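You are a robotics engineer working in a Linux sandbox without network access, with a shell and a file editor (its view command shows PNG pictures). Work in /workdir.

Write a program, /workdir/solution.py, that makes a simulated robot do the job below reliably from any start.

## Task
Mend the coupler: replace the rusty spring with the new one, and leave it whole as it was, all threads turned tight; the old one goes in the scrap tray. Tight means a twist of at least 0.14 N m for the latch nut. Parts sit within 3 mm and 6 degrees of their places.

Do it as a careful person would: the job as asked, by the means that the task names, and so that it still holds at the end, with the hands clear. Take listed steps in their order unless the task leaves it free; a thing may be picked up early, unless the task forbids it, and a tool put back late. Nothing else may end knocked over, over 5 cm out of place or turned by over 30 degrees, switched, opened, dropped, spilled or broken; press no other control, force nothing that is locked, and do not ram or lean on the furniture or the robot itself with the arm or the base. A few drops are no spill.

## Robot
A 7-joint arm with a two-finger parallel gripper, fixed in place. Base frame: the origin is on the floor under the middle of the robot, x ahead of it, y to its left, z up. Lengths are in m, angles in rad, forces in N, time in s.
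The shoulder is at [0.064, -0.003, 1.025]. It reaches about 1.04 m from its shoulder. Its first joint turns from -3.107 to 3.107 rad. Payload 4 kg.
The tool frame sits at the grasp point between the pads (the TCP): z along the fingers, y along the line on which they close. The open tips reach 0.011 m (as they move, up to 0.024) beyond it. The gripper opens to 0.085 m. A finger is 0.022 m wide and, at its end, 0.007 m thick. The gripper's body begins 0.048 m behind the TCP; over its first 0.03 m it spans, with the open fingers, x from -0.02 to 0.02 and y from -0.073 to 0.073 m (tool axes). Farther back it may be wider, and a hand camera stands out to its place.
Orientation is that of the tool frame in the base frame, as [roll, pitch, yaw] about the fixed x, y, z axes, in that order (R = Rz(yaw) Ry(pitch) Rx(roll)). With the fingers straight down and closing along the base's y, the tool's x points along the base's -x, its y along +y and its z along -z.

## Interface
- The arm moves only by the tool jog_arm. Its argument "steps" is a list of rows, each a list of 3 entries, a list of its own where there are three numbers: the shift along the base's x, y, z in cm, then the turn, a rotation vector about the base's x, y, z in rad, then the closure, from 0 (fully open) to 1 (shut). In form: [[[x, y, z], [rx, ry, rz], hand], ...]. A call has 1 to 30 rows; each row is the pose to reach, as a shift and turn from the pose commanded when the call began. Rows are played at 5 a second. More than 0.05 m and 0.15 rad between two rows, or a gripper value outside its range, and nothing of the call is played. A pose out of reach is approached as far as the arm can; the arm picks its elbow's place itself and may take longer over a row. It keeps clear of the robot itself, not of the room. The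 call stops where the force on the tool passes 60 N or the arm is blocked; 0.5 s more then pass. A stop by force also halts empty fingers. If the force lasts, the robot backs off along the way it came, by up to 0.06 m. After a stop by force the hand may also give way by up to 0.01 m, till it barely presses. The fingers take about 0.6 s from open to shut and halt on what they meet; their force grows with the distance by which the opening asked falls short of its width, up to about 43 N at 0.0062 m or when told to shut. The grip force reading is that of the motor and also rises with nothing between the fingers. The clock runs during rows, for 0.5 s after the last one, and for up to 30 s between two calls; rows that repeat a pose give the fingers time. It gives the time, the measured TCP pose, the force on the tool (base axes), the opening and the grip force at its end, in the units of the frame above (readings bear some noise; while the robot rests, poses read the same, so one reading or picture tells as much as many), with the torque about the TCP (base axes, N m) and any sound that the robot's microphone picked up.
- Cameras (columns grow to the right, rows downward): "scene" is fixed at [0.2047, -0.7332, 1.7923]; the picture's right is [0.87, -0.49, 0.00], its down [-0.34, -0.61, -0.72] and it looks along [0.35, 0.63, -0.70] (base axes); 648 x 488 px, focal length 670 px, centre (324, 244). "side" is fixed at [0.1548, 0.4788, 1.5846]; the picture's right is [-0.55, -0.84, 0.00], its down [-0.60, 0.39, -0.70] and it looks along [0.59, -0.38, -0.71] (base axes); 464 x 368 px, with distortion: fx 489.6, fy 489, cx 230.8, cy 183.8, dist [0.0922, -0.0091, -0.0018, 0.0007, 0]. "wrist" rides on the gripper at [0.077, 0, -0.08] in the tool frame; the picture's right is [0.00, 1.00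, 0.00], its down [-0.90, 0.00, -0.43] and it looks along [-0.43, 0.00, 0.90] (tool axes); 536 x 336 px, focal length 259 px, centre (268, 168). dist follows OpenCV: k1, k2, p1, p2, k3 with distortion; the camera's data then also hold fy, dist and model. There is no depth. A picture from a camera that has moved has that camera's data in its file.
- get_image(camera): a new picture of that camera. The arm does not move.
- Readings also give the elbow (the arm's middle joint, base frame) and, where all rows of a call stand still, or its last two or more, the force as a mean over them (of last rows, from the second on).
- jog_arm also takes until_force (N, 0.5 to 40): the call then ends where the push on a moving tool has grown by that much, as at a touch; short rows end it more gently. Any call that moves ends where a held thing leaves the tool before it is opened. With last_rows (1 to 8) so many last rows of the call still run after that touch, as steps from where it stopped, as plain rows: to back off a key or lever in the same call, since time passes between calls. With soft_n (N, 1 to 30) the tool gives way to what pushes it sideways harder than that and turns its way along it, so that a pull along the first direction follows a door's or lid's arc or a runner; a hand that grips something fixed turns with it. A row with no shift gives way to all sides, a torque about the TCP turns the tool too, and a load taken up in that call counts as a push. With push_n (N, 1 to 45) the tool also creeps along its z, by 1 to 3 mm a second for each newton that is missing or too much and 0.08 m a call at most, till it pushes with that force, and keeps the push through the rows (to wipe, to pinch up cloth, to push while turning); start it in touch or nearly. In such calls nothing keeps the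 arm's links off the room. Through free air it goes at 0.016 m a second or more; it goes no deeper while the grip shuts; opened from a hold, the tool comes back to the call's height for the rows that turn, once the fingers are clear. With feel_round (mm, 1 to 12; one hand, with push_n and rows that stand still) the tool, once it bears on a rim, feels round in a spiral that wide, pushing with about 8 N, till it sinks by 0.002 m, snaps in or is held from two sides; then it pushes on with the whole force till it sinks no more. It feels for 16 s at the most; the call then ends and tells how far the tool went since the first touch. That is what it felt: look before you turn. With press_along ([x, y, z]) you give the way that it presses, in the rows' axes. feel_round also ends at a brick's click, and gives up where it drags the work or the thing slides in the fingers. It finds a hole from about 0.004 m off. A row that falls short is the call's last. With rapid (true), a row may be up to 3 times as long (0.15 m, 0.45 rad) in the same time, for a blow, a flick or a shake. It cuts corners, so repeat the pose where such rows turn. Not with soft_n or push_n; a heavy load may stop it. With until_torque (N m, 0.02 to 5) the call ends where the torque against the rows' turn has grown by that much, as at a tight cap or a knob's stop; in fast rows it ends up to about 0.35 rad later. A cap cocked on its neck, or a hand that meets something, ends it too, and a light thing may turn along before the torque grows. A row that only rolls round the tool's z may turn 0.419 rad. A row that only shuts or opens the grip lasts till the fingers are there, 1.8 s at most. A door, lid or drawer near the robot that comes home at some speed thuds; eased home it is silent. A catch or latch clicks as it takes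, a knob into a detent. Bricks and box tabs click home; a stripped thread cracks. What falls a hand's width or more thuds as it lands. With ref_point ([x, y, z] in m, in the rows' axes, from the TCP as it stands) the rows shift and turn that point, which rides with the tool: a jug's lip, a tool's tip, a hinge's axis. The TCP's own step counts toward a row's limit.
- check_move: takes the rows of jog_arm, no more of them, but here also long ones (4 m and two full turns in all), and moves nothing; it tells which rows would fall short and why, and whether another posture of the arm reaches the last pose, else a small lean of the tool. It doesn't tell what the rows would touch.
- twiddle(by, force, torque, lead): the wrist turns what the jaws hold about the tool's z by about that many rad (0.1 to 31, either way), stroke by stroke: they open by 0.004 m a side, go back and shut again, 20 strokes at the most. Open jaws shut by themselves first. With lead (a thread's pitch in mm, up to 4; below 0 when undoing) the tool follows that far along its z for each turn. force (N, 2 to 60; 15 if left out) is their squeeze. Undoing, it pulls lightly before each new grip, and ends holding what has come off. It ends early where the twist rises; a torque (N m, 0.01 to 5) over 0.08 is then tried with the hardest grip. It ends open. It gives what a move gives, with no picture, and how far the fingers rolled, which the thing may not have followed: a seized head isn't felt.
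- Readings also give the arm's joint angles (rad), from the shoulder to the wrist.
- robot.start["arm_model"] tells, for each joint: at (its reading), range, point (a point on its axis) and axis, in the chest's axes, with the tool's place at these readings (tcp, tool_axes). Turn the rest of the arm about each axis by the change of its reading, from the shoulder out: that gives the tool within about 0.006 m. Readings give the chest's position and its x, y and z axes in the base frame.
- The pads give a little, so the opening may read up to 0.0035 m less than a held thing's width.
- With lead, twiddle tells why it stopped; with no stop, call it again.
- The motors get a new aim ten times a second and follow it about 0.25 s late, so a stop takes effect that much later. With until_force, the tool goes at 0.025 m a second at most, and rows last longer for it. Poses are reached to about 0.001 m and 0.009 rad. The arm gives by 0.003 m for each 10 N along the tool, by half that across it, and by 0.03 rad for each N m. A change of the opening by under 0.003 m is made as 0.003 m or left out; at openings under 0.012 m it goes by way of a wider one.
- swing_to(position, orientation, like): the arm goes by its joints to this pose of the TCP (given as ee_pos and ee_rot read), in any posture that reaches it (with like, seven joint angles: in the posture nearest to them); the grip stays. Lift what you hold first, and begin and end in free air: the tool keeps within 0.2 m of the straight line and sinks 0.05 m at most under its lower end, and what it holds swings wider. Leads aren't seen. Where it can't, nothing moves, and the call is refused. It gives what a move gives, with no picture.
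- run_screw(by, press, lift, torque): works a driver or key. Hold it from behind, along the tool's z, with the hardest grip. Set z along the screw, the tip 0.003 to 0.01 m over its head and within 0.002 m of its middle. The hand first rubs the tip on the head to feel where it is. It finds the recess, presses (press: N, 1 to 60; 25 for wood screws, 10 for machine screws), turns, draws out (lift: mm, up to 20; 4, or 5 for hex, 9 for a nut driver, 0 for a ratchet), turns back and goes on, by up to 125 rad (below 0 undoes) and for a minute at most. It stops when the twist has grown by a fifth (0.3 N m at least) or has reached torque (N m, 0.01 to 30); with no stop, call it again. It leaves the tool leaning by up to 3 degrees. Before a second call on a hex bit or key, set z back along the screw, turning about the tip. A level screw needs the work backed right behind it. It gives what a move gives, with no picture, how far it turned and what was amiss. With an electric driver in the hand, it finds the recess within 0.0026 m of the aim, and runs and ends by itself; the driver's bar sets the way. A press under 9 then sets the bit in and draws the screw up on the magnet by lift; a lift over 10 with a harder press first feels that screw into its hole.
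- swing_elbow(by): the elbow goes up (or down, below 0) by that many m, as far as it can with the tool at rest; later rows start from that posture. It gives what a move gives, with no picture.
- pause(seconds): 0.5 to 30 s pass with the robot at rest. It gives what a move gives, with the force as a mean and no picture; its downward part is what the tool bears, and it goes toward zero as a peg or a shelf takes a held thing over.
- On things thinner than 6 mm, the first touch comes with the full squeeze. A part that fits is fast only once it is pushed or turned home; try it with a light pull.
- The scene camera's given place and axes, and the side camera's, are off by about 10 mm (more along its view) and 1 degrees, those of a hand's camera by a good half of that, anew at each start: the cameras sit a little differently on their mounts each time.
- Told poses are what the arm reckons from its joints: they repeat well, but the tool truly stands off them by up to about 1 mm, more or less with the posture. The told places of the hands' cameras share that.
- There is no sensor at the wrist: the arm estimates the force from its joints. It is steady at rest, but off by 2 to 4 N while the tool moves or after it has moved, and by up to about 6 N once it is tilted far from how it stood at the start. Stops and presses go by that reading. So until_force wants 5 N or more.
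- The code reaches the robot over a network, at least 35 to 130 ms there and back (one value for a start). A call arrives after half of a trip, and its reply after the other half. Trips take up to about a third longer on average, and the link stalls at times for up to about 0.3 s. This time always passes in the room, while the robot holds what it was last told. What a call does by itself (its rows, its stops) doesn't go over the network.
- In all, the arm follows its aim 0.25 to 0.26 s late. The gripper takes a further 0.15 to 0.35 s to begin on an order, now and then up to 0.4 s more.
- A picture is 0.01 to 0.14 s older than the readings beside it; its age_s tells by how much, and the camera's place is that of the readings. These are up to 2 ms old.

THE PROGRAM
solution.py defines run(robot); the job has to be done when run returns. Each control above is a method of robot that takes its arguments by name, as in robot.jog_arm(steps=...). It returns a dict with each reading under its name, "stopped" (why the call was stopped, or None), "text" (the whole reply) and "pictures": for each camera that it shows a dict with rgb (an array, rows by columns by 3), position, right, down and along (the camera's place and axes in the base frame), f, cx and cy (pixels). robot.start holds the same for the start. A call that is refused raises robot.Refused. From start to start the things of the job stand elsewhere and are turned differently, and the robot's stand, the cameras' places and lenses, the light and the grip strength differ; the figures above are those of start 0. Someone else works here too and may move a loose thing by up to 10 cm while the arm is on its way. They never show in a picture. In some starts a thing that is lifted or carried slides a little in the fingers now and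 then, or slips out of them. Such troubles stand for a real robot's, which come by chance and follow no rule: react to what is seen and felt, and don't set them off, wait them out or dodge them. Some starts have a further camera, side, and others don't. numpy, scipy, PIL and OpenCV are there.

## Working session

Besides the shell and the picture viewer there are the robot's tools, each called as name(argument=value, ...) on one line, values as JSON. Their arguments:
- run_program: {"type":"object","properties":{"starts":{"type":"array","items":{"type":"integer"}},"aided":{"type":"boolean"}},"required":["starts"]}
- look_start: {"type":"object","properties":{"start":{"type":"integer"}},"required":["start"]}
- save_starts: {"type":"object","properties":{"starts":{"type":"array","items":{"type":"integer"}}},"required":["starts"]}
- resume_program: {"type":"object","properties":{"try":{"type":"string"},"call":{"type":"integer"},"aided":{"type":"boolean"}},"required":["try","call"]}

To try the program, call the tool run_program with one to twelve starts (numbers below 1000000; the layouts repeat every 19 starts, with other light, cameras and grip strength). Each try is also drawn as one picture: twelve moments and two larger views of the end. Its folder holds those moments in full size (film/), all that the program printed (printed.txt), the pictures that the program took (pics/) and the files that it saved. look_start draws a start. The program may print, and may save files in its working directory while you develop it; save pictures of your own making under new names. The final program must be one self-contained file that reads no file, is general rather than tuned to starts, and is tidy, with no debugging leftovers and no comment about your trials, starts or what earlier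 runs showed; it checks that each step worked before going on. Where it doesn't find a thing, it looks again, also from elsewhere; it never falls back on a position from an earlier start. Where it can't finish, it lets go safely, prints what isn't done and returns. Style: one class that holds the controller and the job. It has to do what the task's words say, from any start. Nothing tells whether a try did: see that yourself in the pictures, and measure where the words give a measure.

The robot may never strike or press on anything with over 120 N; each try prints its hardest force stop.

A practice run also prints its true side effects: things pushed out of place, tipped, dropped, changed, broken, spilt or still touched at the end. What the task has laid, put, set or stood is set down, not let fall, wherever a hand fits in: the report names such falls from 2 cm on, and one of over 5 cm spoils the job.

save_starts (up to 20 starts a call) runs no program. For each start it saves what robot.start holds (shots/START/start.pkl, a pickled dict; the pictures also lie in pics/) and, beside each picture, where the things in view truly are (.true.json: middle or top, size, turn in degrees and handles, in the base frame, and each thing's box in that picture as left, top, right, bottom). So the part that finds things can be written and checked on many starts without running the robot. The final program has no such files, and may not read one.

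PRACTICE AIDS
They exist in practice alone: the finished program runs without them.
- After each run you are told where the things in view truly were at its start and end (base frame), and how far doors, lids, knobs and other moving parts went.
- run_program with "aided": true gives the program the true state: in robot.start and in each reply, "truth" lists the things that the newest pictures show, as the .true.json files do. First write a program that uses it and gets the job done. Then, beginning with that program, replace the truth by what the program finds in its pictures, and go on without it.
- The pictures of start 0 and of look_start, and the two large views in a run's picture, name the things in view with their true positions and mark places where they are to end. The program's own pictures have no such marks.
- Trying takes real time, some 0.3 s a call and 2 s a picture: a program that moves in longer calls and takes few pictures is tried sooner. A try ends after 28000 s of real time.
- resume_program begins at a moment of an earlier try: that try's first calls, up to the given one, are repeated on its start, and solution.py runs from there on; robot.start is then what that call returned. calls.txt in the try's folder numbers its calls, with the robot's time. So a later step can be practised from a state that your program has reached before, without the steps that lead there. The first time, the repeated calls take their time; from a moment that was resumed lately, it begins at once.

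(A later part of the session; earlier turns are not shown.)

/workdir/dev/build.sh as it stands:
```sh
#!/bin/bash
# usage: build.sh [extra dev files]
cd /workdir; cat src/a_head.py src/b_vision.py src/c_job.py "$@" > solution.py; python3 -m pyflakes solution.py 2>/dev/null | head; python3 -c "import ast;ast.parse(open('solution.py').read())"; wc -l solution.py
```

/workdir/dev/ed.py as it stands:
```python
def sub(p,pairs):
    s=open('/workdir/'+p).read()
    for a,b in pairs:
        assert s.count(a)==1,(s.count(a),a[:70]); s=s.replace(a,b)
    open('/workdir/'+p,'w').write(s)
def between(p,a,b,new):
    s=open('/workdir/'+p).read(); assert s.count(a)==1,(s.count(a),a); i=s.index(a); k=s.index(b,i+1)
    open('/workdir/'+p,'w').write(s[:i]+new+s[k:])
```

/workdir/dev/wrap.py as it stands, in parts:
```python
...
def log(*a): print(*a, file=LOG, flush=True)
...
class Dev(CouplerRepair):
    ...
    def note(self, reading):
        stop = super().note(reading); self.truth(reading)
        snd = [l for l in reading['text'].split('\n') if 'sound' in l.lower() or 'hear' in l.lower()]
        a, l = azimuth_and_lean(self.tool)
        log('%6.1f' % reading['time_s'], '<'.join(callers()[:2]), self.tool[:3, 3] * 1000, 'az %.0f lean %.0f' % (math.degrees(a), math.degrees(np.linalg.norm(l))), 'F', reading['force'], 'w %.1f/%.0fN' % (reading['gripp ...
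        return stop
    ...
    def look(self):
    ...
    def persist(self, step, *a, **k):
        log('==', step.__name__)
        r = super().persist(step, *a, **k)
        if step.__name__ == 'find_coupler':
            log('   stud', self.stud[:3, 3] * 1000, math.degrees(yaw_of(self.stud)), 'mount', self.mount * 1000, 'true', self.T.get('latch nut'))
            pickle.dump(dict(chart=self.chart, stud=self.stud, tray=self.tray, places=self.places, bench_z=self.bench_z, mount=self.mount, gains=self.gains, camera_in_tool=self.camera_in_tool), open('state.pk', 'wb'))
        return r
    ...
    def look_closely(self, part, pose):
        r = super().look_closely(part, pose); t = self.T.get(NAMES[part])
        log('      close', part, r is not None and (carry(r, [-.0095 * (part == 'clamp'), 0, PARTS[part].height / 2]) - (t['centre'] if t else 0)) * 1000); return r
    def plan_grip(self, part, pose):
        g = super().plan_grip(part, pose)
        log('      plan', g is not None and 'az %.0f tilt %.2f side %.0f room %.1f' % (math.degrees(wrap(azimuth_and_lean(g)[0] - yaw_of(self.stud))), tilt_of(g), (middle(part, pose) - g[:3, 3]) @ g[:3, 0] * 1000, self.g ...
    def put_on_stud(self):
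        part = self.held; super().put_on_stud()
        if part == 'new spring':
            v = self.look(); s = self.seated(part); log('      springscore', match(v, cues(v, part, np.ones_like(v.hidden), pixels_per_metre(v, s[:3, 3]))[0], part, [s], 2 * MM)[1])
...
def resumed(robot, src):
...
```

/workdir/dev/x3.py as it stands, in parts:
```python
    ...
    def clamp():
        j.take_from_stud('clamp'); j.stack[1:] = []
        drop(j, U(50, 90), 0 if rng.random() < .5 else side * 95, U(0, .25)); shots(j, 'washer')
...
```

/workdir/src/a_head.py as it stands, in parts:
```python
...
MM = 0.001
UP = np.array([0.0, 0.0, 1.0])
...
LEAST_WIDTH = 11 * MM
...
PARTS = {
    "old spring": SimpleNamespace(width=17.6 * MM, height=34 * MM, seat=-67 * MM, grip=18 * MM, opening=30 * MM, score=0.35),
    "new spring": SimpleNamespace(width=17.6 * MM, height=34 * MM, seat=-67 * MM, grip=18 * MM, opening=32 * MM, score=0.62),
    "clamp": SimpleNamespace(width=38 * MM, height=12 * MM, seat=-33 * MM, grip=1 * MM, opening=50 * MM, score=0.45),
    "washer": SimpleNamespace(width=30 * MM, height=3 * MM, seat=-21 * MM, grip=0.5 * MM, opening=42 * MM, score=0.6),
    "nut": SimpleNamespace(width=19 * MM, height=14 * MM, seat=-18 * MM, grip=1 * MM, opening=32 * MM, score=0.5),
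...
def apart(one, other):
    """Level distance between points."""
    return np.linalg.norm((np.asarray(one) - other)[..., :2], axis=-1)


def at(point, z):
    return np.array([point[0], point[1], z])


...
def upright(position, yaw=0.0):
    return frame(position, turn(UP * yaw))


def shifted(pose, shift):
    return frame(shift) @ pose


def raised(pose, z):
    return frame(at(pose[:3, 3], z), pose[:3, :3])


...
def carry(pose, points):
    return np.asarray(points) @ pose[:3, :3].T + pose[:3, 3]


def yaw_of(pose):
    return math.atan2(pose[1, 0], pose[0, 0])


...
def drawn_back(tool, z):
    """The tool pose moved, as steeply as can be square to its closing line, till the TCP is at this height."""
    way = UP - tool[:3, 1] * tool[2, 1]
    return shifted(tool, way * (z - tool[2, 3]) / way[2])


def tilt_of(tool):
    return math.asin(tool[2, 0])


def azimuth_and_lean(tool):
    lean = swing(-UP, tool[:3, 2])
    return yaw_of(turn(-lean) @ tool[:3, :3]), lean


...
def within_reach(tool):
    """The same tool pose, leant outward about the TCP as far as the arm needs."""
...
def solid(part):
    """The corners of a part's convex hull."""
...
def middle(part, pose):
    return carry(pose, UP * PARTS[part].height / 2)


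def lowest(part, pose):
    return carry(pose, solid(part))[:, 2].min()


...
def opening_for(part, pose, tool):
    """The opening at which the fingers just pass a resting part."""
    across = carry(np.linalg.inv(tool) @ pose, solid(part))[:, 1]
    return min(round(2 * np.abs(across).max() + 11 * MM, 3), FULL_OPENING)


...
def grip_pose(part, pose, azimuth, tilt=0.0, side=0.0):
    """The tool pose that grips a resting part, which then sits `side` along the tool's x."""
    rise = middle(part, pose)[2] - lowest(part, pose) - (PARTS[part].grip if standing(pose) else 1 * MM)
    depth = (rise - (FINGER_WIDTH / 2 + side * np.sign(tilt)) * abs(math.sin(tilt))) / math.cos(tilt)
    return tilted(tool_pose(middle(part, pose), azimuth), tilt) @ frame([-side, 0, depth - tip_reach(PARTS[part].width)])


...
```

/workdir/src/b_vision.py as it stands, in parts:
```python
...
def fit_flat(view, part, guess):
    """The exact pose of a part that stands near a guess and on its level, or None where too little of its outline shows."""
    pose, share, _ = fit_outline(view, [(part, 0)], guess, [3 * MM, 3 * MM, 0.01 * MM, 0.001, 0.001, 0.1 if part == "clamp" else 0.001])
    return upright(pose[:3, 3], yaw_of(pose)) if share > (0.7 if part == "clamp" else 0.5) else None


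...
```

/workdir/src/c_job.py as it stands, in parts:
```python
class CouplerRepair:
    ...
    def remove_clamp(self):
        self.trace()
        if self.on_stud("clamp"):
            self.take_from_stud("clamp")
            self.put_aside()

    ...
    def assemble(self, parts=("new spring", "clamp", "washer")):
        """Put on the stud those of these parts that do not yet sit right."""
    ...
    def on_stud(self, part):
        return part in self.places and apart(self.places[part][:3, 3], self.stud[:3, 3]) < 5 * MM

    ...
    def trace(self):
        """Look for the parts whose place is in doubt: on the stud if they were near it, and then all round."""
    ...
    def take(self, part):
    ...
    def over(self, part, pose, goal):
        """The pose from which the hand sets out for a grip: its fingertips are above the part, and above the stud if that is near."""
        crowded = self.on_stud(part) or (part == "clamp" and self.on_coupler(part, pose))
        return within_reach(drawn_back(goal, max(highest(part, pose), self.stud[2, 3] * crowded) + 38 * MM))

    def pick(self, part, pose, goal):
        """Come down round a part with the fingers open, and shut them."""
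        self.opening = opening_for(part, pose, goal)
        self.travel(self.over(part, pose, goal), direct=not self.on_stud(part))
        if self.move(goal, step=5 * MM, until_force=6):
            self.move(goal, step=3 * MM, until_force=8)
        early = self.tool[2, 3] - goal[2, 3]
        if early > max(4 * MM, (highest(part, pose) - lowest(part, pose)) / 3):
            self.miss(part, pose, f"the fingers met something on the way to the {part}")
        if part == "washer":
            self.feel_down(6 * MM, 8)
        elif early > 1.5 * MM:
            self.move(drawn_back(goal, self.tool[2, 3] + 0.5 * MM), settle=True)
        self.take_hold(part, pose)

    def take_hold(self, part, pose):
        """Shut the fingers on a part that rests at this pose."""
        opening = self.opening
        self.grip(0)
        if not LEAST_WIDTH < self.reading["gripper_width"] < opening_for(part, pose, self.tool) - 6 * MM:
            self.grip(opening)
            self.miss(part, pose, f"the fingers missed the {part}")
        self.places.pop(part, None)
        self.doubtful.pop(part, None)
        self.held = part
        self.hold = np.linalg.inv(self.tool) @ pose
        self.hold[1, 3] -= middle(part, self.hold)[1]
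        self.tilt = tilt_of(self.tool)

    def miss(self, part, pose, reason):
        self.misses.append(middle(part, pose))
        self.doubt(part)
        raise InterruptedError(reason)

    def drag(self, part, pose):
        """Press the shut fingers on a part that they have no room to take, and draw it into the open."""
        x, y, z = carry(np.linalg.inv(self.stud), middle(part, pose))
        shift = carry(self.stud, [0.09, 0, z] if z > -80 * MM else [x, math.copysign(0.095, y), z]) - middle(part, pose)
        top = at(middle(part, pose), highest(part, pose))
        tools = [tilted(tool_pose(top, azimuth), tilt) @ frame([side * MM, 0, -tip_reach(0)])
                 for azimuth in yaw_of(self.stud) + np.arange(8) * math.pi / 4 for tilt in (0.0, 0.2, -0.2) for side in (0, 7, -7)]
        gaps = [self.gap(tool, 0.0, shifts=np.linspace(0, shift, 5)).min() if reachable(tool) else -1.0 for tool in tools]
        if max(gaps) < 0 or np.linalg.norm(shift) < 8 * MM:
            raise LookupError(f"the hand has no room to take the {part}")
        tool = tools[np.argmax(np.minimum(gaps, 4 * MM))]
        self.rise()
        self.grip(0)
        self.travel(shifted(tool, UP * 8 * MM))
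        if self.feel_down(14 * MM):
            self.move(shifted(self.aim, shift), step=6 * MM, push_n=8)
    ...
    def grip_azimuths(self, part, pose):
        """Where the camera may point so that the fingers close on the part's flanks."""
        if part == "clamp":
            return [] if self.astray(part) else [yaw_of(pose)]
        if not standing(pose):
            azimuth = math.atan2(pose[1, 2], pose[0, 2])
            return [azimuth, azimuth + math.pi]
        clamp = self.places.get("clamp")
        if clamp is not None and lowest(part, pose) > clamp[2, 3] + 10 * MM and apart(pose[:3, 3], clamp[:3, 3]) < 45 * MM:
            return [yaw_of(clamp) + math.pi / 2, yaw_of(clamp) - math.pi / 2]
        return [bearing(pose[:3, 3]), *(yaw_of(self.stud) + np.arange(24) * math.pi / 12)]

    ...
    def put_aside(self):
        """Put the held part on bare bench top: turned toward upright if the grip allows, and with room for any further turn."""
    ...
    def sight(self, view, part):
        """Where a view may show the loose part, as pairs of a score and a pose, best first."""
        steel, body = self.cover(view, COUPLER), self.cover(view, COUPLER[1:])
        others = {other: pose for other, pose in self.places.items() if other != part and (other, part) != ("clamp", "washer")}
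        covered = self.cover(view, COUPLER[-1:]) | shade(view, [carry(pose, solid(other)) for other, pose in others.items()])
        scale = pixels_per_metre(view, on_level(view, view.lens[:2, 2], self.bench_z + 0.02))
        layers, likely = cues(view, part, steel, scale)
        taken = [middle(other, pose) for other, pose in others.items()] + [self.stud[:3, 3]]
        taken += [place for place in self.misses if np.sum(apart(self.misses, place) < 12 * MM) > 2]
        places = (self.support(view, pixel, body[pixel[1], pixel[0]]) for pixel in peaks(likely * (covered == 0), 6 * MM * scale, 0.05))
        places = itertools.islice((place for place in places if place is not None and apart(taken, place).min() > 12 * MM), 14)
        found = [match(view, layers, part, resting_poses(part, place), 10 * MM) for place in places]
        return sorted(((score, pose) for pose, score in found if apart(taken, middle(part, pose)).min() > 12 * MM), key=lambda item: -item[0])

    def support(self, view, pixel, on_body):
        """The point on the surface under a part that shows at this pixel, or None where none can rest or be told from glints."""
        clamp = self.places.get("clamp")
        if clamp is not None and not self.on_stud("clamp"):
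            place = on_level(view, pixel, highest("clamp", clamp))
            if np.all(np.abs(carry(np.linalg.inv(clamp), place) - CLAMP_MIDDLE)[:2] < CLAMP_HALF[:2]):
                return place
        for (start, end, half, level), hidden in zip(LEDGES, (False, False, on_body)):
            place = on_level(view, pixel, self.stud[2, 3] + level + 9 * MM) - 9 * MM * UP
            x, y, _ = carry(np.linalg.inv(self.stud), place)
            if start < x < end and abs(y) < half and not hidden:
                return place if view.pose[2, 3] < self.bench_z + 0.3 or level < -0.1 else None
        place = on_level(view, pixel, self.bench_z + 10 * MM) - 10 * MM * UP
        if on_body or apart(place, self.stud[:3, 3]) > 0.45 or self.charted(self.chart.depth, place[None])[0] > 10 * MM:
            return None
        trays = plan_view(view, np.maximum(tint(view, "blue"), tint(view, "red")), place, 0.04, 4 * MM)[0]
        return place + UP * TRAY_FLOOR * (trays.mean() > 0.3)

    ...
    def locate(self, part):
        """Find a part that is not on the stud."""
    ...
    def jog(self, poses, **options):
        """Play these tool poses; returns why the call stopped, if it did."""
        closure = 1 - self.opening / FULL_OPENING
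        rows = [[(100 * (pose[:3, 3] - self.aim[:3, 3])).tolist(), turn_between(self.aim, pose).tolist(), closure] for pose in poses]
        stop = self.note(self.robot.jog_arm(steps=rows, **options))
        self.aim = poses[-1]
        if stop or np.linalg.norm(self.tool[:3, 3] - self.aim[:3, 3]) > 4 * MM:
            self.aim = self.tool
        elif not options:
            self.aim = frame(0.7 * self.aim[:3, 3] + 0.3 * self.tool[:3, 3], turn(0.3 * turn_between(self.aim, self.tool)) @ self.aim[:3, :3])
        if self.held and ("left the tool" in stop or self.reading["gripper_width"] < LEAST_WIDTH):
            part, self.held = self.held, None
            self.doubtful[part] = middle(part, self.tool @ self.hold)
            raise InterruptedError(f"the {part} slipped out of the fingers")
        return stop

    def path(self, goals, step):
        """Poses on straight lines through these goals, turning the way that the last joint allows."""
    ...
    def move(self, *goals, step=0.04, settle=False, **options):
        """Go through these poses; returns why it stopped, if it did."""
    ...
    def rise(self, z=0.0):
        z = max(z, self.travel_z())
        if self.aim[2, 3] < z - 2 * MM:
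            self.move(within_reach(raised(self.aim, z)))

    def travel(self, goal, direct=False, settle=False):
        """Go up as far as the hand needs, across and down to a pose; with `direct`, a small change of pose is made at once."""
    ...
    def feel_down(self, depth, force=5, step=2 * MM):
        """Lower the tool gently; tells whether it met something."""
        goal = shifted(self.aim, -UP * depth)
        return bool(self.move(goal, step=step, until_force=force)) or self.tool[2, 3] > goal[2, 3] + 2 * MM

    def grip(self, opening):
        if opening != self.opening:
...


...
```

```bash
cd /workdir; f='s/ q [-0-9. ]*/ /; s/az .* F/F/'; grep -A9 " 346.7 feel" runs/013_start3/log.txt | sed "$f" | cut -c1-150; grep -B3 -A6 " 234.5 feel" runs/013_start3/log.txt | sed "$f" | cut -c1-150; grep -B3 -A6 " 334.0 feel" runs/013_start38/log.txt | sed "$f" | cut -c1-150
```

```text
 346.7 feel_down<put_on_stud [464.3 513.8 882.7] F [-1.2, -3.4, 5.5] w 38.0 IN [-7.5 -0.2 19.7] 0
 347.8 feel_down<put_on_stud [464.5 513.8 882.8] F [-0.3, -1.7, 1.0] w 38.0 stopped in row 3: the force on the tool changed by IN [-7.4 -0.3 19.8] 0
 349.1 feel_down<put_on_stud [464.6 513.9 882.8] F [-0.8, -1.5, 1.6] w 38.0 stopped in row 4: the force on the tool changed by IN [-7.4 -0.4 19.8] 0
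!! the clamp stuck on the stud
      moved latch washer [0.463, 0.515, 0.87] -> [0.167, 0.621, 0.792] 73.0 0
 358.8 set_down<put_aside [165.8 617.8 804.6] F [-0.5, -1.7, 0.0] w 38.0 IN [-7.1  0.4 19.6] 0
      moved latch washer [0.167, 0.621, 0.792] -> [0.167, 0.621, 0.765] 73.0 0
 360.6 set_down<put_aside [165.9 618.2 777.6] F [-0.1, -0.9, -0.3] w 38.0 IN [-6.6  0.1 19.6] 0
      moved latch washer [0.167, 0.621, 0.765] -> [0.168, 0.621, 0.754] 73.0 0
 362.6 feel_down<set_down [166.6 617.7 765.6] F [-0.8, -1.4, 0.2] w 38.0 stopped in row 7: the force on the tool changed by IN [-7.   0.5 19.6] 0
      moved latch nut [0.466, 0.514, 0.852] -> [0.467, 0.514, 0.86] -170.0 1
 232.8 turn_nut<remove_nut [466.7 513.8 879.3] F [-1.1, -2.6, -0.1] w 18.7 it has come off its thread and is still held
      moved latch nut [0.467, 0.514, 0.86] -> [0.467, 0.514, 0.855] -169.0 0
 234.5 feel_down<remove_nut [466.7 513.9 870.1] F [-0.5, -0.9, 2.2] w 18.7 
 235.7 grip<remove_nut [466.7 513.7 869.3] F [-0.6, -1.1, 0.9] w 32.0 
 236.5 remove_nut [466.8 514.  865.7] F [-0.2, -0.9, 0.4] w 32.0 
 237.6 grip<take_hold [466.8 514.  865.6] F [-0.2, -0.8, 0.5] w 18.7 
 239.0 lift_off<remove_nut [466.3 513.7 897. ] F [-1.4, -1.8, 0.3] w 18.7 IN [ 0.6 -0.5 11. ] 0
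 243.5 set_down<put_aside [502.2 362.7 804.2] F [-0.6, -1.3, 0.6] w 18.7 IN [ 0.3 -0.  11.2] 1
 245.3 set_down<put_aside [502.2 362.5 778.4] F [1.3, -0.4, 0.8] w 18.7 IN [ 0.5  0.1 10.4] 1
 331.6 put_on_stud<put_on_stud [680.1 121.5 883.6] F [0.5, 0.0, -1.1] w 38.0 IN [-5.6  0.4 16.6] 0
 332.4 put_on_stud<put_on_stud [681.5 119.9 883.6] F [-0.2, -0.8, -0.1] w 38.0 IN [-5.3 -0.2 16.6] 0
      moved latch washer [0.68, 0.116, 0.874] -> [0.68, 0.116, 0.87] -104.0 0
 334.0 feel_down<put_on_stud [681.6 119.9 880. ] F [-0.6, -0.7, 6.2] w 38.0 IN [-5.3 -0.1 17. ] 0
 335.2 feel_down<put_on_stud [681.4 119.9 880. ] F [0.1, -0.6, 1.3] w 38.0 stopped in row 3: the force on the tool changed by IN [-5.4 -0.4 17. ] 0
 336.6 feel_down<put_on_stud [681.4 119.9 880. ] F [0.1, -0.8, 0.7] w 38.0 stopped in row 4: the force on the tool changed by IN [-5.4 -0.4 17. ] 0
!! the clamp stuck on the stud
      moved latch washer [0.68, 0.116, 0.87] -> [0.53, 0.049, 0.793] -104.0 0
 339.9 set_down<put_aside [531.   53.1 802.5] F [0.5, -0.8, -0.6] w 38.0 IN [-5.   0.2 17.5] 0
      moved latch washer [0.53, 0.049, 0.793] -> [0.53, 0.05, 0.767] -104.0 0
```

```bash
cd /workdir; python3 - <<'E'
exec(open('/workdir/dev/ed.py').read())
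sub('src/c_job.py',[("        if stop or np.linalg.norm(self.tool[:3, 3] - self.aim[:3, 3]) > 4 * MM:\n","        if stop or (not options and np.linalg.norm(self.tool[:3, 3] - self.aim[:3, 3]) > 4 * MM):\n"),
("""        return bool(self.move(goal, step=step, until_force=force)) or self.tool[2, 3] > goal[2, 3] + 2 * MM
""","""        if self.move(goal, step=step, until_force=force):
            return True
        borne = self.tool[2, 3] > goal[2, 3] + 2 * MM
        if borne:
            self.jog([raised(goal, self.tool[2, 3])])
        return borne
""")])
E
cat > dev/x4.py <<'E'
def trial(j, pose, az, opening, hover, targets, keep=False):
    W = 'washer'; log('=====', opening, hover, targets)
    goal = grip_pose(W, pose, az); j.opening = opening * MM
    j.move(shifted(goal, UP * 6 * MM), settle=True)
    j.feel_down(14 * MM, 6)
    if hover: j.jog([shifted(j.aim, UP * hover * MM)] * 2, until_force=40)
    for t in targets: j.opening = t * MM; j.jog([j.aim] * 2, until_force=40)
    j.jog([shifted(j.tool, UP * k * MM) for k in (3, 6, 6, 6)])
    ok = j.reading['finger_force'] > 5 and j.reading['gripper_width'] > 0.028
    if ok:
        a = j.aim; j.jog([shifted(a, [k * 0.01, k * 0.01, 0]) for k in (1, -1, 0, 0, 0)]); ok = j.reading['finger_force'] > 5 and j.reading['gripper_width'] > 0.028
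    if ok and keep: j.held = W; j.hold = np.linalg.inv(goal) @ pose; j.tilt = 0.0; j.places.pop(W, None); return True
    if ok: j.feel_down(8 * MM, 5, 3 * MM)
    j.grip(opening * MM)
@guarded
def run(robot):
    j = resumed(robot, '013_start3'); W = 'washer'; j.places.pop('nut'); j.places['nut'] = upright(at(j.tool[:3, 3], j.bench_z))
    j.remove_clamp(); az = azimuth_and_lean(j.tool)[0]; z = j.bench_z + 12 * MM
    j.move(within_reach(raised(j.aim, z + 60 * MM)))
    for opening, hover, targets in ((34, 0, [28.5]), (34, 0, [26]), (34, 0, [0]), (34, -4, [26]), (34, -4, [0]), (34, 1.0, [28.5]), (34, 2.0, [28.5])):
        j.look(); t = j.T['latch washer']; log('   true', t['centre'], t['tilt'])
        trial(j, upright(at(t['centre'], z)), az, opening, hover, targets)
E
dev/build.sh dev/wrap.py dev/x4.py
```

```text
1731 solution.py
```

resume_program(try="013_start3", call=30, aided=true)

```text
start 3: the program ran to its end; ended at 328 s after 58 calls; force stops 0; side effects: none; picture: runs/020_start3/film.png
truly, at the start (base frame, m): ball coupler middle [0.451, 0.527, 0.798], turned 140.0 degrees; new spring middle [0.598, 0.324, 0.761], turned 140.0 degrees; ball clamp middle [0.474, 0.508, 0.83], turned 140.0 degrees; latch washer middle [0.466, 0.514, 0.837], turned 140.0 degrees; latch nut middle [0.466, 0.514, 0.846], turned 140.0 degrees; rusty spring middle [0.466, 0.514, 0.807], turned 140.0 degrees; scrap top [0.258, 0.724, 0.744], turned 134.0 degrees; coupler leaflet middle [0.306, 0.353, 0.873], turned 134.0 degrees
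truly, at the end (base frame, m): ball coupler middle [0.451, 0.527, 0.798], turned 140.0 degrees; new spring middle [0.598, 0.324, 0.761], turned 140.0 degrees; ball clamp middle [0.157, 0.611, 0.746], turned 118.0 degrees; latch washer middle [0.141, 0.615, 0.753], turned 107.0 degrees; latch nut middle [0.503, 0.362, 0.747], turned 88.0 degrees; rusty spring middle [0.466, 0.514, 0.807], turned 140.0 degrees; scrap top [0.258, 0.724, 0.744], turned 134.0 degrees; brown test lead middle [0.057, 0.715, 0.742]; scrap tray middle [0.258, 0.724, 0.754], turned 134.0 degrees; brown bullet plug middle [0.158, 0.793, 0.746], turned -45.0 degrees; green test lead middle [0.019, 0.754, 0.742]; brown bullet plug middle [0.136, 0.816, 0.746], turned -45.0 degrees; green bullet plug middle [0.12, 0.832, 0.746], turned -45.0 degrees; green bullet plug middle [0.097, 0.855, 0.746], turned -45.0 degrees; coupler leaflet middle [0.306, 0.353, 0.873], turned 134.0 degrees
```

```bash
cd /workdir; d=$(ls -d runs/* | tail -1); echo $d; cut -c1-170 $d/log.txt | sed 's/ q [-0-9. ]*/ /; s/az .* F/F/' | grep -v "pic 0" | tail -n +12 | head -120
```

```text
runs/020_start3
      moved latch washer [0.151, 0.618, 0.767] -> [0.151, 0.618, 0.754] 118.0 1
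 273.2 feel_down<set_down [150.4 618.2 764.5] F [-0.3, -0.5, 0.9] w 38.0/29N stopped in row 8: the force on the tool changed by IN [-9.4
 274.3 grip<release [150.4 618.1 764.5] F [-0.3, -0.5, 0.9] w 49.7/0N 
 275.7 rise<release [149.9 617.9 897.1] F [-0.2, -1.5, 1.0] w 49.7/0N 
 277.0  [150.1 617.7 811.5] F [-0.1, -1.4, 0.7] w 49.7/0N 
   true [0.151, 0.618, 0.753] 0
===== 34 0 [28.5]
 278.6 trial [151.  618.  782.5] F [-0.3, -2.1, 0.6] w 33.5/0N 
 280.6 feel_down<trial [150.9 618.1 775.5] F [-0.5, -2.7, 2.6] w 33.5/0N stopped in row 7: the force on the tool changed by
 281.8 trial [151.  618.7 776.2] F [0.0, -2.4, 3.9] w 29.9/28N 
      moved latch washer [0.151, 0.619, 0.753] -> [0.156, 0.621, 0.753] 115.0 0
 282.7 trial [151.6 619.  782.7] F [0.2, -1.9, 0.8] w 28.9/1N stopped in row 3: the held thing left the tool; th
 283.5 grip<trial [151.6 619.  782.5] F [0.1, -1.8, 0.7] w 34.1/0N 
   true [0.156, 0.621, 0.753] 0
===== 34 0 [26]
 284.6 trial [156.5 620.7 781.9] F [0.2, -2.3, 0.9] w 34.1/0N 
 286.6 feel_down<trial [156.2 620.6 775.6] F [-1.1, -2.1, 2.4] w 34.1/0N stopped in row 7: the force on the tool changed by
 288.0 trial [156.  620.9 776.4] F [-0.9, -2.0, 4.3] w 29.6/19N 
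 288.9 trial [155.6 621.4 781.9] F [-0.2, -0.6, 0.9] w 22.4/0N stopped in row 3: the held thing left the tool; th
 289.7 grip<trial [155.6 621.6 782. ] F [-0.4, -0.6, 0.7] w 34.3/0N 
   true [0.154, 0.621, 0.753] 0
===== 34 0 [0]
 290.8 trial [153.7 621.  782.6] F [-0.7, -0.3, 0.5] w 34.3/0N 
 292.8 feel_down<trial [154.3 621.1 775.6] F [0.2, -0.8, 3.2] w 34.3/0N stopped in row 7: the force on the tool changed by
      moved latch washer [0.154, 0.621, 0.754] -> [0.148, 0.619, 0.753] 114.0 0
 294.0 trial [155.2 622.3 779.2] F [0.9, -1.2, 6.5] w 0.0/19N 
 294.9 trial [155.3 621.6 784.8] F [0.7, -1.9, -0.2] w 0.0/22N stopped in row 3: the held thing left the tool; th
 296.0 grip<trial [155.3 621.7 784.6] F [0.7, -1.9, -0.3] w 34.1/0N 
   true [0.148, 0.619, 0.753] 0
===== 34 -4 [26]
 297.1 trial [147.7 618.9 782.8] F [0.4, -1.4, 0.5] w 34.1/0N 
 299.3 feel_down<trial [148.8 619.7 775.4] F [0.6, -1.4, 0.0] w 34.1/0N stopped in row 8: the force on the tool changed by
 300.3 trial [148.6 619.7 775.2] F [0.8, -3.0, 5.8] w 34.1/0N 
 301.6 trial [147.9 620.4 775.8] F [-0.3, -2.4, 7.1] w 29.9/19N 
 302.7 trial [146.8 620.2 781.9] F [0.1, -1.5, 0.9] w 26.0/0N stopped in row 4: the held thing left the tool; th
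 303.7 grip<trial [146.8 620.1 781.8] F [0.0, -1.5, 0.9] w 34.1/0N 
   true [0.151, 0.62, 0.753] 0
===== 34 -4 [0]
 304.8 trial [150.8 619.8 781.8] F [0.4, -2.3, 0.8] w 34.1/0N 
 306.9 feel_down<trial [151.  619.8 775.5] F [-0.5, -1.8, 1.8] w 34.1/0N stopped in row 8: the force on the tool changed by
 307.8 trial [151.1 620.  775.5] F [-0.4, -3.6, 7.1] w 34.3/1N 
 309.2 trial [150.8 621.  776.1] F [-1.4, -2.8, 7.7] w 29.1/29N 
      moved latch washer [0.151, 0.621, 0.753] -> [0.141, 0.616, 0.753] 111.0 0
 310.7 trial [150.6 621.2 781.7] F [-0.5, -1.8, -0.1] w 0.0/23N stopped in row 4: the held thing left the tool; th
 311.9 grip<trial [150.6 621.2 781.7] F [-0.5, -1.8, -0.2] w 34.1/0N 
   true [0.141, 0.616, 0.753] 0
===== 34 1.0 [28.5]
 312.9 trial [140.2 615.5 781.9] F [0.0, -1.1, 0.5] w 34.1/0N 
 315.1 feel_down<trial [141.5 616.5 775.4] F [-0.2, -1.7, 4.6] w 34.1/0N stopped in row 8: the force on the tool changed by
 316.1 trial [141.2 616.  776.2] F [0.0, -1.0, 0.4] w 34.1/0N 
 317.4 trial [141.2 616.  776.2] F [0.2, -0.8, 0.7] w 29.6/2N 
      moved latch washer [0.141, 0.616, 0.754] -> [0.141, 0.616, 0.76] 111.0 1
 318.8 trial [141.  616.  782.6] F [0.2, -1.0, 0.5] w 29.6/2N 
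      moved latch washer [0.141, 0.616, 0.76] -> [0.141, 0.616, 0.753] 110.0 0
 320.0 grip<trial [141.  615.8 781.5] F [0.0, -1.1, 0.2] w 34.3/0N 
   true [0.141, 0.616, 0.753] 0
===== 34 2.0 [28.5]
 321.0 trial [139.9 615.5 782.9] F [0.1, -0.9, 0.7] w 34.3/0N 
 323.3 feel_down<trial [140.9 616.4 775.6] F [-1.3, -1.5, 2.2] w 34.3/0N stopped in row 8: the force on the tool changed by
 324.3 trial [140.3 615.8 776.6] F [-0.9, -1.5, 0.8] w 34.3/0N 
 325.4 trial [140.3 615.8 776.5] F [-1.0, -1.5, 0.8] w 29.1/2N 
      moved latch washer [0.14, 0.616, 0.754] -> [0.141, 0.615, 0.759] 108.0 3
 326.8 trial [140.4 615.1 781.5] F [-0.3, -1.2, 0.2] w 29.1/2N 
      moved latch washer [0.141, 0.615, 0.759] -> [0.141, 0.615, 0.753] 107.0 0
 327.8 grip<trial [140.4 615.1 781.4] F [-0.3, -1.3, 0.4] w 34.3/0N 
```

```bash
cd /workdir; sed -i 's|%.1f/%.0fN|%.1f/%.1fN|' dev/wrap.py; cat > dev/x4.py <<'E'
def pinch(j, pose, az, asks, hover=0.8):
    W = 'washer'; log('=====', asks, hover)
    goal = grip_pose(W, pose, az); j.opening = 35 * MM
    j.move(shifted(goal, UP * 6 * MM), settle=True)
    j.feel_down(14 * MM, 6); j.jog([shifted(j.aim, UP * hover * MM)] * 2, until_force=40)
    for t in asks: j.grip(35 * MM); j.grip(t * MM)
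    j.held = W; j.hold = np.linalg.inv(j.tool) @ pose; j.hold[1, 3] = 0; j.tilt = 0.0; j.places.pop(W, None)
@guarded
def run(robot):
    j = resumed(robot, '013_start3'); W = 'washer'; j.places.pop('nut'); j.places['nut'] = upright(at(j.tool[:3, 3], j.bench_z))
    j.remove_clamp(); az = azimuth_and_lean(j.tool)[0]; z = j.bench_z + 12 * MM
    j.move(within_reach(raised(j.aim, z + 60 * MM)))
    j.look(); t = j.T['latch washer']
    pinch(j, upright(at(t['centre'], z)), az, (29.6, 29.2, 28.8, 28.4, 28, 28.6))
    j.rise(); j.look(); j.put_aside()
    pose = j.locate(W); goal = j.plan_grip(W, pose); j.travel(j.over(W, pose, goal), direct=True); pose = j.look_closely(W, pose)
    pinch(j, pose, azimuth_and_lean(goal)[0], (29.6, 29.2, 28.8, 28.4, 28, 28.6), 0.4)
    j.rise(); j.look(); j.put_on_stud(); j.look()
E
dev/build.sh dev/wrap.py dev/x4.py
```

```text
1727 solution.py
```

resume_program(try="013_start3", call=30, aided=true)

```text
start 3: the program ran to its end; ended at 373 s after 83 calls; force stops 0; side effects: none; picture: runs/021_start3/film.png
truly, at the start (base frame, m): ball coupler middle [0.451, 0.527, 0.798], turned 140.0 degrees; new spring middle [0.598, 0.324, 0.761], turned 140.0 degrees; ball clamp middle [0.474, 0.508, 0.83], turned 140.0 degrees; latch washer middle [0.466, 0.514, 0.837], turned 140.0 degrees; latch nut middle [0.466, 0.514, 0.846], turned 140.0 degrees; rusty spring middle [0.466, 0.514, 0.807], turned 140.0 degrees; scrap top [0.258, 0.724, 0.744], turned 134.0 degrees; coupler leaflet middle [0.306, 0.353, 0.873], turned 134.0 degrees
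truly, at the end (base frame, m): ball coupler middle [0.451, 0.527, 0.798], turned 140.0 degrees; new spring middle [0.598, 0.324, 0.761], turned 140.0 degrees; ball clamp middle [0.155, 0.611, 0.746], turned 118.0 degrees; latch washer middle [0.151, 0.618, 0.753], turned 116.0 degrees; latch nut middle [0.503, 0.362, 0.747], turned 88.0 degrees; rusty spring middle [0.466, 0.514, 0.807], turned 140.0 degrees; scrap top [0.258, 0.724, 0.744], turned 134.0 degrees; coupler leaflet middle [0.306, 0.353, 0.873], turned 134.0 degrees; latch parts tray middle [0.642, 0.345, 0.746], turned 140.0 degrees; scrap tray middle [0.258, 0.724, 0.754], turned 134.0 degrees; leg eye middle [0.566, 0.821, 0.752], turned 130.0 degrees; blue bullet plug middle [0.712, 0.24, 0.746], turned -45.0 degrees; blue bullet plug middle [0.735, 0.217, 0.746], turned -45.0 degrees; blue test lead middle [0.633, 0.139, 0.742]; brown bullet plug middle [0.158, 0.793, 0.746], turned -45.0 degrees; yellow bullet plug middle [0.751, 0.201, 0.746], turned -45.0 degrees
```

```bash
cd /workdir; d=$(ls -d runs/* | tail -1); echo $d; cut -c1-170 $d/log.txt | sed 's/ q [-0-9. ]*/ /; s/az .* F/F/' | grep -v "w 3[45]\..*N *$" | tail -n +16 | head -120
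```

```text
runs/021_start3
 276.7  [150.1 617.8 811.1] F [0.5, -0.6, 1.1] w 49.7/0.0N 
      pic 000_x
===== (29.6, 29.2, 28.8, 28.4, 28, 28.6) 0.8
 280.3 feel_down<pinch [151.1 617.9 775.6] F [-0.8, -3.0, 2.5] w 34.8/0.0N stopped in row 7: the force on the tool changed by
 282.3 grip<pinch [151.3 618.2 776.7] F [-1.0, -2.0, 0.9] w 29.6/0.1N 
 284.6 grip<pinch [151.3 618.3 776.7] F [-1.1, -1.1, 0.5] w 29.6/0.0N 
 286.6 grip<pinch [151.3 618.3 776.7] F [-1.1, -1.0, 0.5] w 29.6/1.9N 
 289.5 grip<pinch [151.3 618.3 777.6] F [-0.8, -0.9, 3.2] w 28.3/0.5N 
      moved latch washer [0.151, 0.619, 0.753] -> [0.148, 0.617, 0.762] 118.0 36
 292.5 grip<pinch [150.1 617.8 777.7] F [0.6, -0.7, 1.9] w 28.3/0.4N stopped in row 1: the held thing left the tool; th
      moved latch washer [0.148, 0.617, 0.762] -> [0.15, 0.618, 0.753] 117.0 0
 294.6 grip<pinch [150.2 617.9 777.6] F [0.6, -0.3, 1.0] w 28.3/0.0N 
 295.8 rise [150.  617.6 898.1] F [0.0, -1.9, 0.2] w 28.3/0.1N IN [  0.1   0.1 145.1] 0
      pic 001_x washer true in tool [  0.1   0.1 145.1] yaw -1 tilt 0 hold [-0.2  0.  24.2]
 302.0 set_down<put_aside [435.1 414.4 804.9] F [-0.6, -2.4, 0.5] w 28.3/0.0N IN [-155.6 -313.7   52.7] 0
 303.8 set_down<put_aside [434.  414.5 779.2] F [0.6, -1.2, 0.6] w 28.3/0.0N IN [-154.8 -313.2   27. ] 0
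 306.0 feel_down<set_down [434.3 414.7 764. ] F [-0.8, -2.1, 1.9] w 28.9/0.0N stopped in row 8: the force on the tool changed by IN [-15
 307.2 grip<release [434.4 414.9 764. ] F [-0.6, -2.0, 1.4] w 40.3/0.1N 
 309.3 rise<release [434.4 414.9 896.2] F [0.3, -1.5, 0.1] w 40.3/0.1N 
 313.1 seek<locate [448.9 402.2 896.4] F [-0.7, -1.7, 1.0] w 40.3/0.1N 
      pic 002_seek
      sight washer 0.43 [-57.1 -11.7 -56.5] up1 0.30 [-60.7  -2.3 -56.5] up1 0.29 [  45.1   42.8 -104.5] up1 true (array([ 310.2,  120.5, -103.9]), 0)
 314.5 grip<seek [448.9 402.3 896.4] F [-0.6, -1.6, 1.0] w 85.3/0.0N 
 316.2 seek<locate [435.4 540.  896.9] F [0.7, -2.1, 0.3] w 85.3/0.1N 
      pic 003_seek
      sight washer 0.31 [-61.7   7.1 -56.5] up1 0.30 [-61.6   6.5 -56.5] up1 0.23 [ 49.6 -17.3 -65.5] up1 true (array([ 310.2,  120.5, -103.9]), 0)
 317.9 seek<locate [520.5 469.7 896.6] F [-0.3, -1.6, 0.6] w 85.3/0.1N 
      pic 004_seek
      sight washer 0.53 [-64.    5.9 -56.5] up1 0.53 [-55.2   3.7 -56.5] up1 0.08 [-134.7  124.7 -115.5] up1 true (array([ 310.2,  120.5, -103.9]), 0)
 319.5 seek<locate [605.8 400.  896.3] F [-0.6, -1.4, 0.2] w 85.3/0.1N 
      pic 005_seek
      sight washer 0.29 [ -96.3  -39.7 -104.5] up1 0.22 [ -97.3   39.8 -104.5] up1 0.12 [-74.1  20.9 -56.5] up1 true (array([ 310.2,  120.5, -103.9]), 0)
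 322.0 seek<locate [448.3 413.1 898.1] F [-0.8, -0.6, 0.1] w 85.3/0.0N 
      pic 006_seek
      sight washer 0.48 [-60.8  -5.9 -56.5] up1 0.32 [-60.3  -3.2 -56.5] up1 0.24 [ -92.1   41.4 -104.5] up1 true (array([ 310.2,  120.5, -103.9]), 0)
 324.8 seek<locate [324.6 514.3 897.5] F [0.4, -2.7, 1.7] w 85.3/0.2N 
      pic 007_seek
      sight washer 0.40 [-70.  -10.4 -56.5] up1 0.39 [-69.9  -9.8 -56.5] up1 0.31 [ -89.6   41.9 -104.5] up1 true (array([ 310.2,  120.5, -103.9]), 0)
 326.4 seek<locate [334.6 622.3 897.7] F [0.3, -1.3, 1.0] w 85.3/0.0N 
      pic 008_seek
      sight washer 0.36 [137.5 -15.3 -65.5] up1 0.29 [ 252.3   43.7 -111.5] up1 0.25 [ 108.1 -288.  -115.5] up1 true (array([ 310.2,  120.5, -103.9]), 0)
 328.0 seek<locate [438.7 653.5 897. ] F [-0.2, -2.0, 1.6] w 85.3/0.0N 
      pic 009_seek
      sight washer 0.32 [ 131.5  -40.9 -104.5] up1 0.32 [ -90.9  -40.1 -104.5] up1 0.31 [-138.9  -41.8 -115.5] up1 true (array([ 310.2,  120.5, -103.9]), 0)
 329.9 seek<locate [562.1 552.4 897.1] F [-0.1, -2.0, 1.9] w 85.3/0.1N 
      pic 010_seek
      sight washer 0.48 [-65.4  -0.3 -56.5] up1 0.35 [-57.    9.5 -56.5] up1 0.19 [-57.2 -19.  -56.5] up1 true (array([ 310.2,  120.5, -103.9]), 0)
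 331.7 rise<overview [ 561.6  552.8 1091. ] F [0.6, -0.9, 0.7] w 85.3/0.1N 
 335.1 overview<seek [ 404.7  435.9 1090. ] F [-0.8, -1.8, 2.1] w 85.3/0.1N 
      pic 011_overview
      sight washer 0.76 [ 306.1  120.1 -103.1] up1 0.76 [ 306.1  120.1 -103.1] up1 0.34 [ 364.7   28.2 -111.5] up1 true (array([ 310.2,  120.5, -103.9]), 0)
 339.0 seek<locate [168.1 602.9 896.7] F [-0.7, -1.5, 1.0] w 85.3/0.0N 
      pic 012_seek
      sight washer 1.12 [ 311.6  120.4 -103.1] up1 1.10 [ 311.6  120.4 -103.1] up1 0.34 [ 227.1 -111.9 -111.5] up1 true (array([ 310.2,  120.5, -103.9]), 0)
      settle washer [ 311.6  120.4 -104.6] yaw -50.6
      plan az 67 tilt 0.00 side 0 room 24.7
 342.6  [148.8 618.8 793.7] F [-0.4, -1.7, 0.8] w 85.3/0.1N 
      pic 013_look_closely
      close washer [-0.   0.6  0.8]
===== (29.6, 29.2, 28.8, 28.4, 28, 28.6) 0.4
 346.1 feel_down<pinch [149.4 619.  775.5] F [-0.7, -0.8, 2.3] w 34.8/0.1N stopped in row 7: the force on the tool changed by
 348.8 grip<pinch [149.6 618.6 775.9] F [-1.2, 0.8, 3.0] w 29.9/0.7N 
 351.1 grip<pinch [149.8 618.5 775.9] F [-1.3, -0.3, 3.5] w 29.9/0.5N 
 353.1 grip<pinch [150.1 618.3 776.1] F [-0.4, -1.1, 4.2] w 29.9/2.3N 
 355.2 grip<pinch [150.2 618.4 776.5] F [-0.6, -2.5, 5.2] w 29.9/28.4N 
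 358.6 grip<pinch [149.7 619.  779.1] F [0.6, -1.8, 0.7] w 28.1/0.0N stopped in row 1: the held thing left the tool; th
 360.8 grip<pinch [149.6 619.1 779.1] F [0.6, -1.8, 0.8] w 29.1/0.0N 
 361.9 rise [149.7 619.4 898.2] F [0.5, -1.2, -0.7] w 29.1/0.1N IN [ -0.2  -2.7 145.2] 0
      pic 014_x washer true in tool [ -0.2  -2.7 145.2] yaw -92 tilt 0 hold [ 0.   0.  25.3]
 364.7 put_on_stud<put_on_stud [466.5 514.1 897.8] F [-0.7, -1.4, 0.8] w 29.1/0.0N IN [ 309.6 -119.4  145.6] 0
 365.5 put_on_stud<put_on_stud [466.5 514.  897.1] F [0.2, -1.2, 1.2] w 29.1/0.1N IN [ 309.9 -119.6  144.1] 0
 369.1 feel_down<put_on_stud [466.6 514.7 867.9] F [-0.1, -0.3, 1.5] w 29.1/0.0N IN [ 309.6 -120.2  114.9] 0
 371.0 feel_down<put_on_stud [466.6 514.8 844.9] F [-1.0, -2.5, 0.9] w 29.1/0.1N IN [ 309.5 -120.3   91.9] 0
 372.2 grip<release [466.6 514.8 845. ] F [-1.1, -2.5, 0.9] w 41.1/0.1N 
 373.1 rise<release [466.3 514.4 897.1] F [-0.9, -1.9, 0.0] w 41.1/0.0N 
      pic 015_x
```

```bash
cd /workdir; python3 - <<'E'
exec(open('/workdir/dev/ed.py').read())
sub('src/a_head.py',[("grip=0.5 * MM, opening=42 * MM, score=0.6)","grip=0.8 * MM, opening=35 * MM, score=0.6)"),
('''    across = carry(np.linalg.inv(tool) @ pose, solid(part))[:, 1]
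''','''    if part == "washer":
        return PARTS[part].opening
    across = carry(np.linalg.inv(tool) @ pose, solid(part))[:, 1]
''')])
between('src/c_job.py','        if part == "washer":\n            self.feel_down(6 * MM, 8)','    def miss(self','''        if part == "washer":
            return self.pinch_washer(pose)
        if early > 1.5 * MM:
            self.move(drawn_back(goal, self.tool[2, 3] + 0.5 * MM), settle=True)
        self.take_hold(part, pose)

    def take_hold(self, part, pose):
        """Shut the fingers on a part that rests at this pose."""
        opening = self.opening
        self.grip(0)
        if not LEAST_WIDTH < self.reading["gripper_width"] < opening_for(part, pose, self.tool) - 6 * MM:
            self.grip(opening)
            self.miss(part, pose, f"the fingers missed the {part}")
        self.keep(part, np.linalg.inv(self.tool) @ pose)

    def pinch_washer(self, pose):
        """Take the washer lightly, with the fingertips just clear of what it lies on. A hard grip would squeeze its thin rim out."""
        size = PARTS["washer"]
        self.feel_down(8 * MM, 6)
        self.move(shifted(self.aim, UP * 0.7 * MM))
        for squeeze in (0.9 * MM, 1.2 * MM, 1.5 * MM):
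            self.grip(size.opening)
            self.grip(size.width - squeeze)
            if self.reading["finger_force"] > 1.3:
                break
        hold = np.linalg.inv(self.tool) @ pose
        self.jog(self.path([shifted(self.aim, UP * 30 * MM)], 8 * MM))
        seen = fit_flat(self.look(), "washer", self.tool @ hold)
        if seen is None:
            self.grip(size.opening)
            self.miss("washer", pose, "the washer did not come up with the fingers")
        self.keep("washer", np.linalg.inv(self.tool) @ seen)

    def keep(self, part, hold):
        """Note that a part is held, at this pose in the tool frame but midway between the fingers."""
        self.places.pop(part, None)
        self.doubtful.pop(part, None)
        self.held, self.hold = part, shifted(hold, [0, -middle(part, hold)[1], 0])
        self.tilt = tilt_of(self.tool)

''')
sub('src/c_job.py',[('''        clamp = self.places.get("clamp")
        if clamp is not None and lowest(part, pose) > clamp[2, 3] + 10 * MM and apart(pose[:3, 3], clamp[:3, 3]) < 45 * MM:
            return [yaw_of(clamp) + math.pi / 2, yaw_of(clamp) - math.pi / 2]
''',''),
('''        others = {other: pose for other, pose in self.places.items() if other != part and (other, part) != ("clamp", "washer")}
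''','''        others = {other: pose for other, pose in self.places.items() if other not in (part, "clamp")}
        if "clamp" in self.places and part != "washer":
            others.setdefault("washer", shifted(self.places["clamp"], UP * PARTS["clamp"].height))
'''),
('''        if clamp is not None and not self.on_stud("clamp"):
            place''','''        if clamp is not None:
            place''')])
E
sed -n '/def pick/,/def take_hold/p' src/c_job.py
cat > dev/x4.py <<'E'
@guarded
def run(robot):
    j = resumed(robot, '013_start3'); W = 'washer'; j.places.pop('nut'); j.places['nut'] = upright(at(j.tool[:3, 3], j.bench_z))
    def off():
        j.trace(); j.take(W); j.put_aside()
    j.persist(off, 2); j.persist(lambda: j.assemble((W,)), 2)
E
dev/build.sh dev/wrap.py dev/x4.py
```

```text
    def pick(self, part, pose, goal):
        """Come down round a part with the fingers open, and shut them."""
        self.opening = opening_for(part, pose, goal)
        self.travel(self.over(part, pose, goal), direct=not self.on_stud(part))
        if self.move(goal, step=5 * MM, until_force=6):
            self.move(goal, step=3 * MM, until_force=8)
        early = self.tool[2, 3] - goal[2, 3]
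        if early > max(4 * MM, (highest(part, pose) - lowest(part, pose)) / 3):
            self.miss(part, pose, f"the fingers met something on the way to the {part}")
        if part == "washer":
            return self.pinch_washer(pose)
        if early > 1.5 * MM:
            self.move(drawn_back(goal, self.tool[2, 3] + 0.5 * MM), settle=True)
        self.take_hold(part, pose)

    def take_hold(self, part, pose):
1736 solution.py
```

resume_program(try="013_start3", call=30, aided=true)

```text
start 3: the program ran to its end; ended at 336 s after 71 calls; force stops 0; side effects: none; picture: runs/022_start3/film.png
truly, at the start (base frame, m): ball coupler middle [0.451, 0.527, 0.798], turned 140.0 degrees; new spring middle [0.598, 0.324, 0.761], turned 140.0 degrees; ball clamp middle [0.474, 0.508, 0.83], turned 140.0 degrees; latch washer middle [0.466, 0.514, 0.837], turned 140.0 degrees; latch nut middle [0.466, 0.514, 0.846], turned 140.0 degrees; rusty spring middle [0.466, 0.514, 0.807], turned 140.0 degrees; scrap top [0.258, 0.724, 0.744], turned 134.0 degrees; coupler leaflet middle [0.306, 0.353, 0.873], turned 134.0 degrees
truly, at the end (base frame, m): ball coupler middle [0.451, 0.527, 0.798], turned 140.0 degrees; new spring middle [0.598, 0.324, 0.761], turned 140.0 degrees; ball clamp middle [0.474, 0.507, 0.83], turned 141.0 degrees; latch washer middle [0.466, 0.514, 0.838], turned 151.0 degrees; latch nut middle [0.503, 0.362, 0.747], turned 88.0 degrees; rusty spring middle [0.466, 0.514, 0.807], turned 139.0 degrees; scrap top [0.258, 0.724, 0.744], turned 134.0 degrees; latch parts tray middle [0.642, 0.345, 0.746], turned 140.0 degrees; coupler leaflet middle [0.306, 0.353, 0.873], turned 134.0 degrees; blue bullet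 plug middle [0.712, 0.24, 0.746], turned -45.0 degrees; blue bullet plug middle [0.735, 0.217, 0.746], turned -45.0 degrees; blue test lead middle [0.633, 0.139, 0.742]; yellow bullet plug middle [0.751, 0.201, 0.746], turned -45.0 degrees; leg eye middle [0.566, 0.821, 0.752], turned 130.0 degrees; scrap tray middle [0.258, 0.724, 0.754], turned 134.0 degrees; yellow bullet plug middle [0.774, 0.178, 0.746], turned -45.0 degrees
Trying again, since the washer did not come up with the fingers.
Trying again, since the washer did not come up with the fingers.
~~~~~~~~~^^^^^^
  File "solution.py", line 1073, in fetch
    self.take(part)
    ~~~~~~~~~^^^^^^
  File "solution.py", line 1056, in take
    pose = self.locate(part)
  File "solution.py", line 1380, in locate
    raise LookupError(f"the {part} was not found")
LookupError: the washer was not found
```

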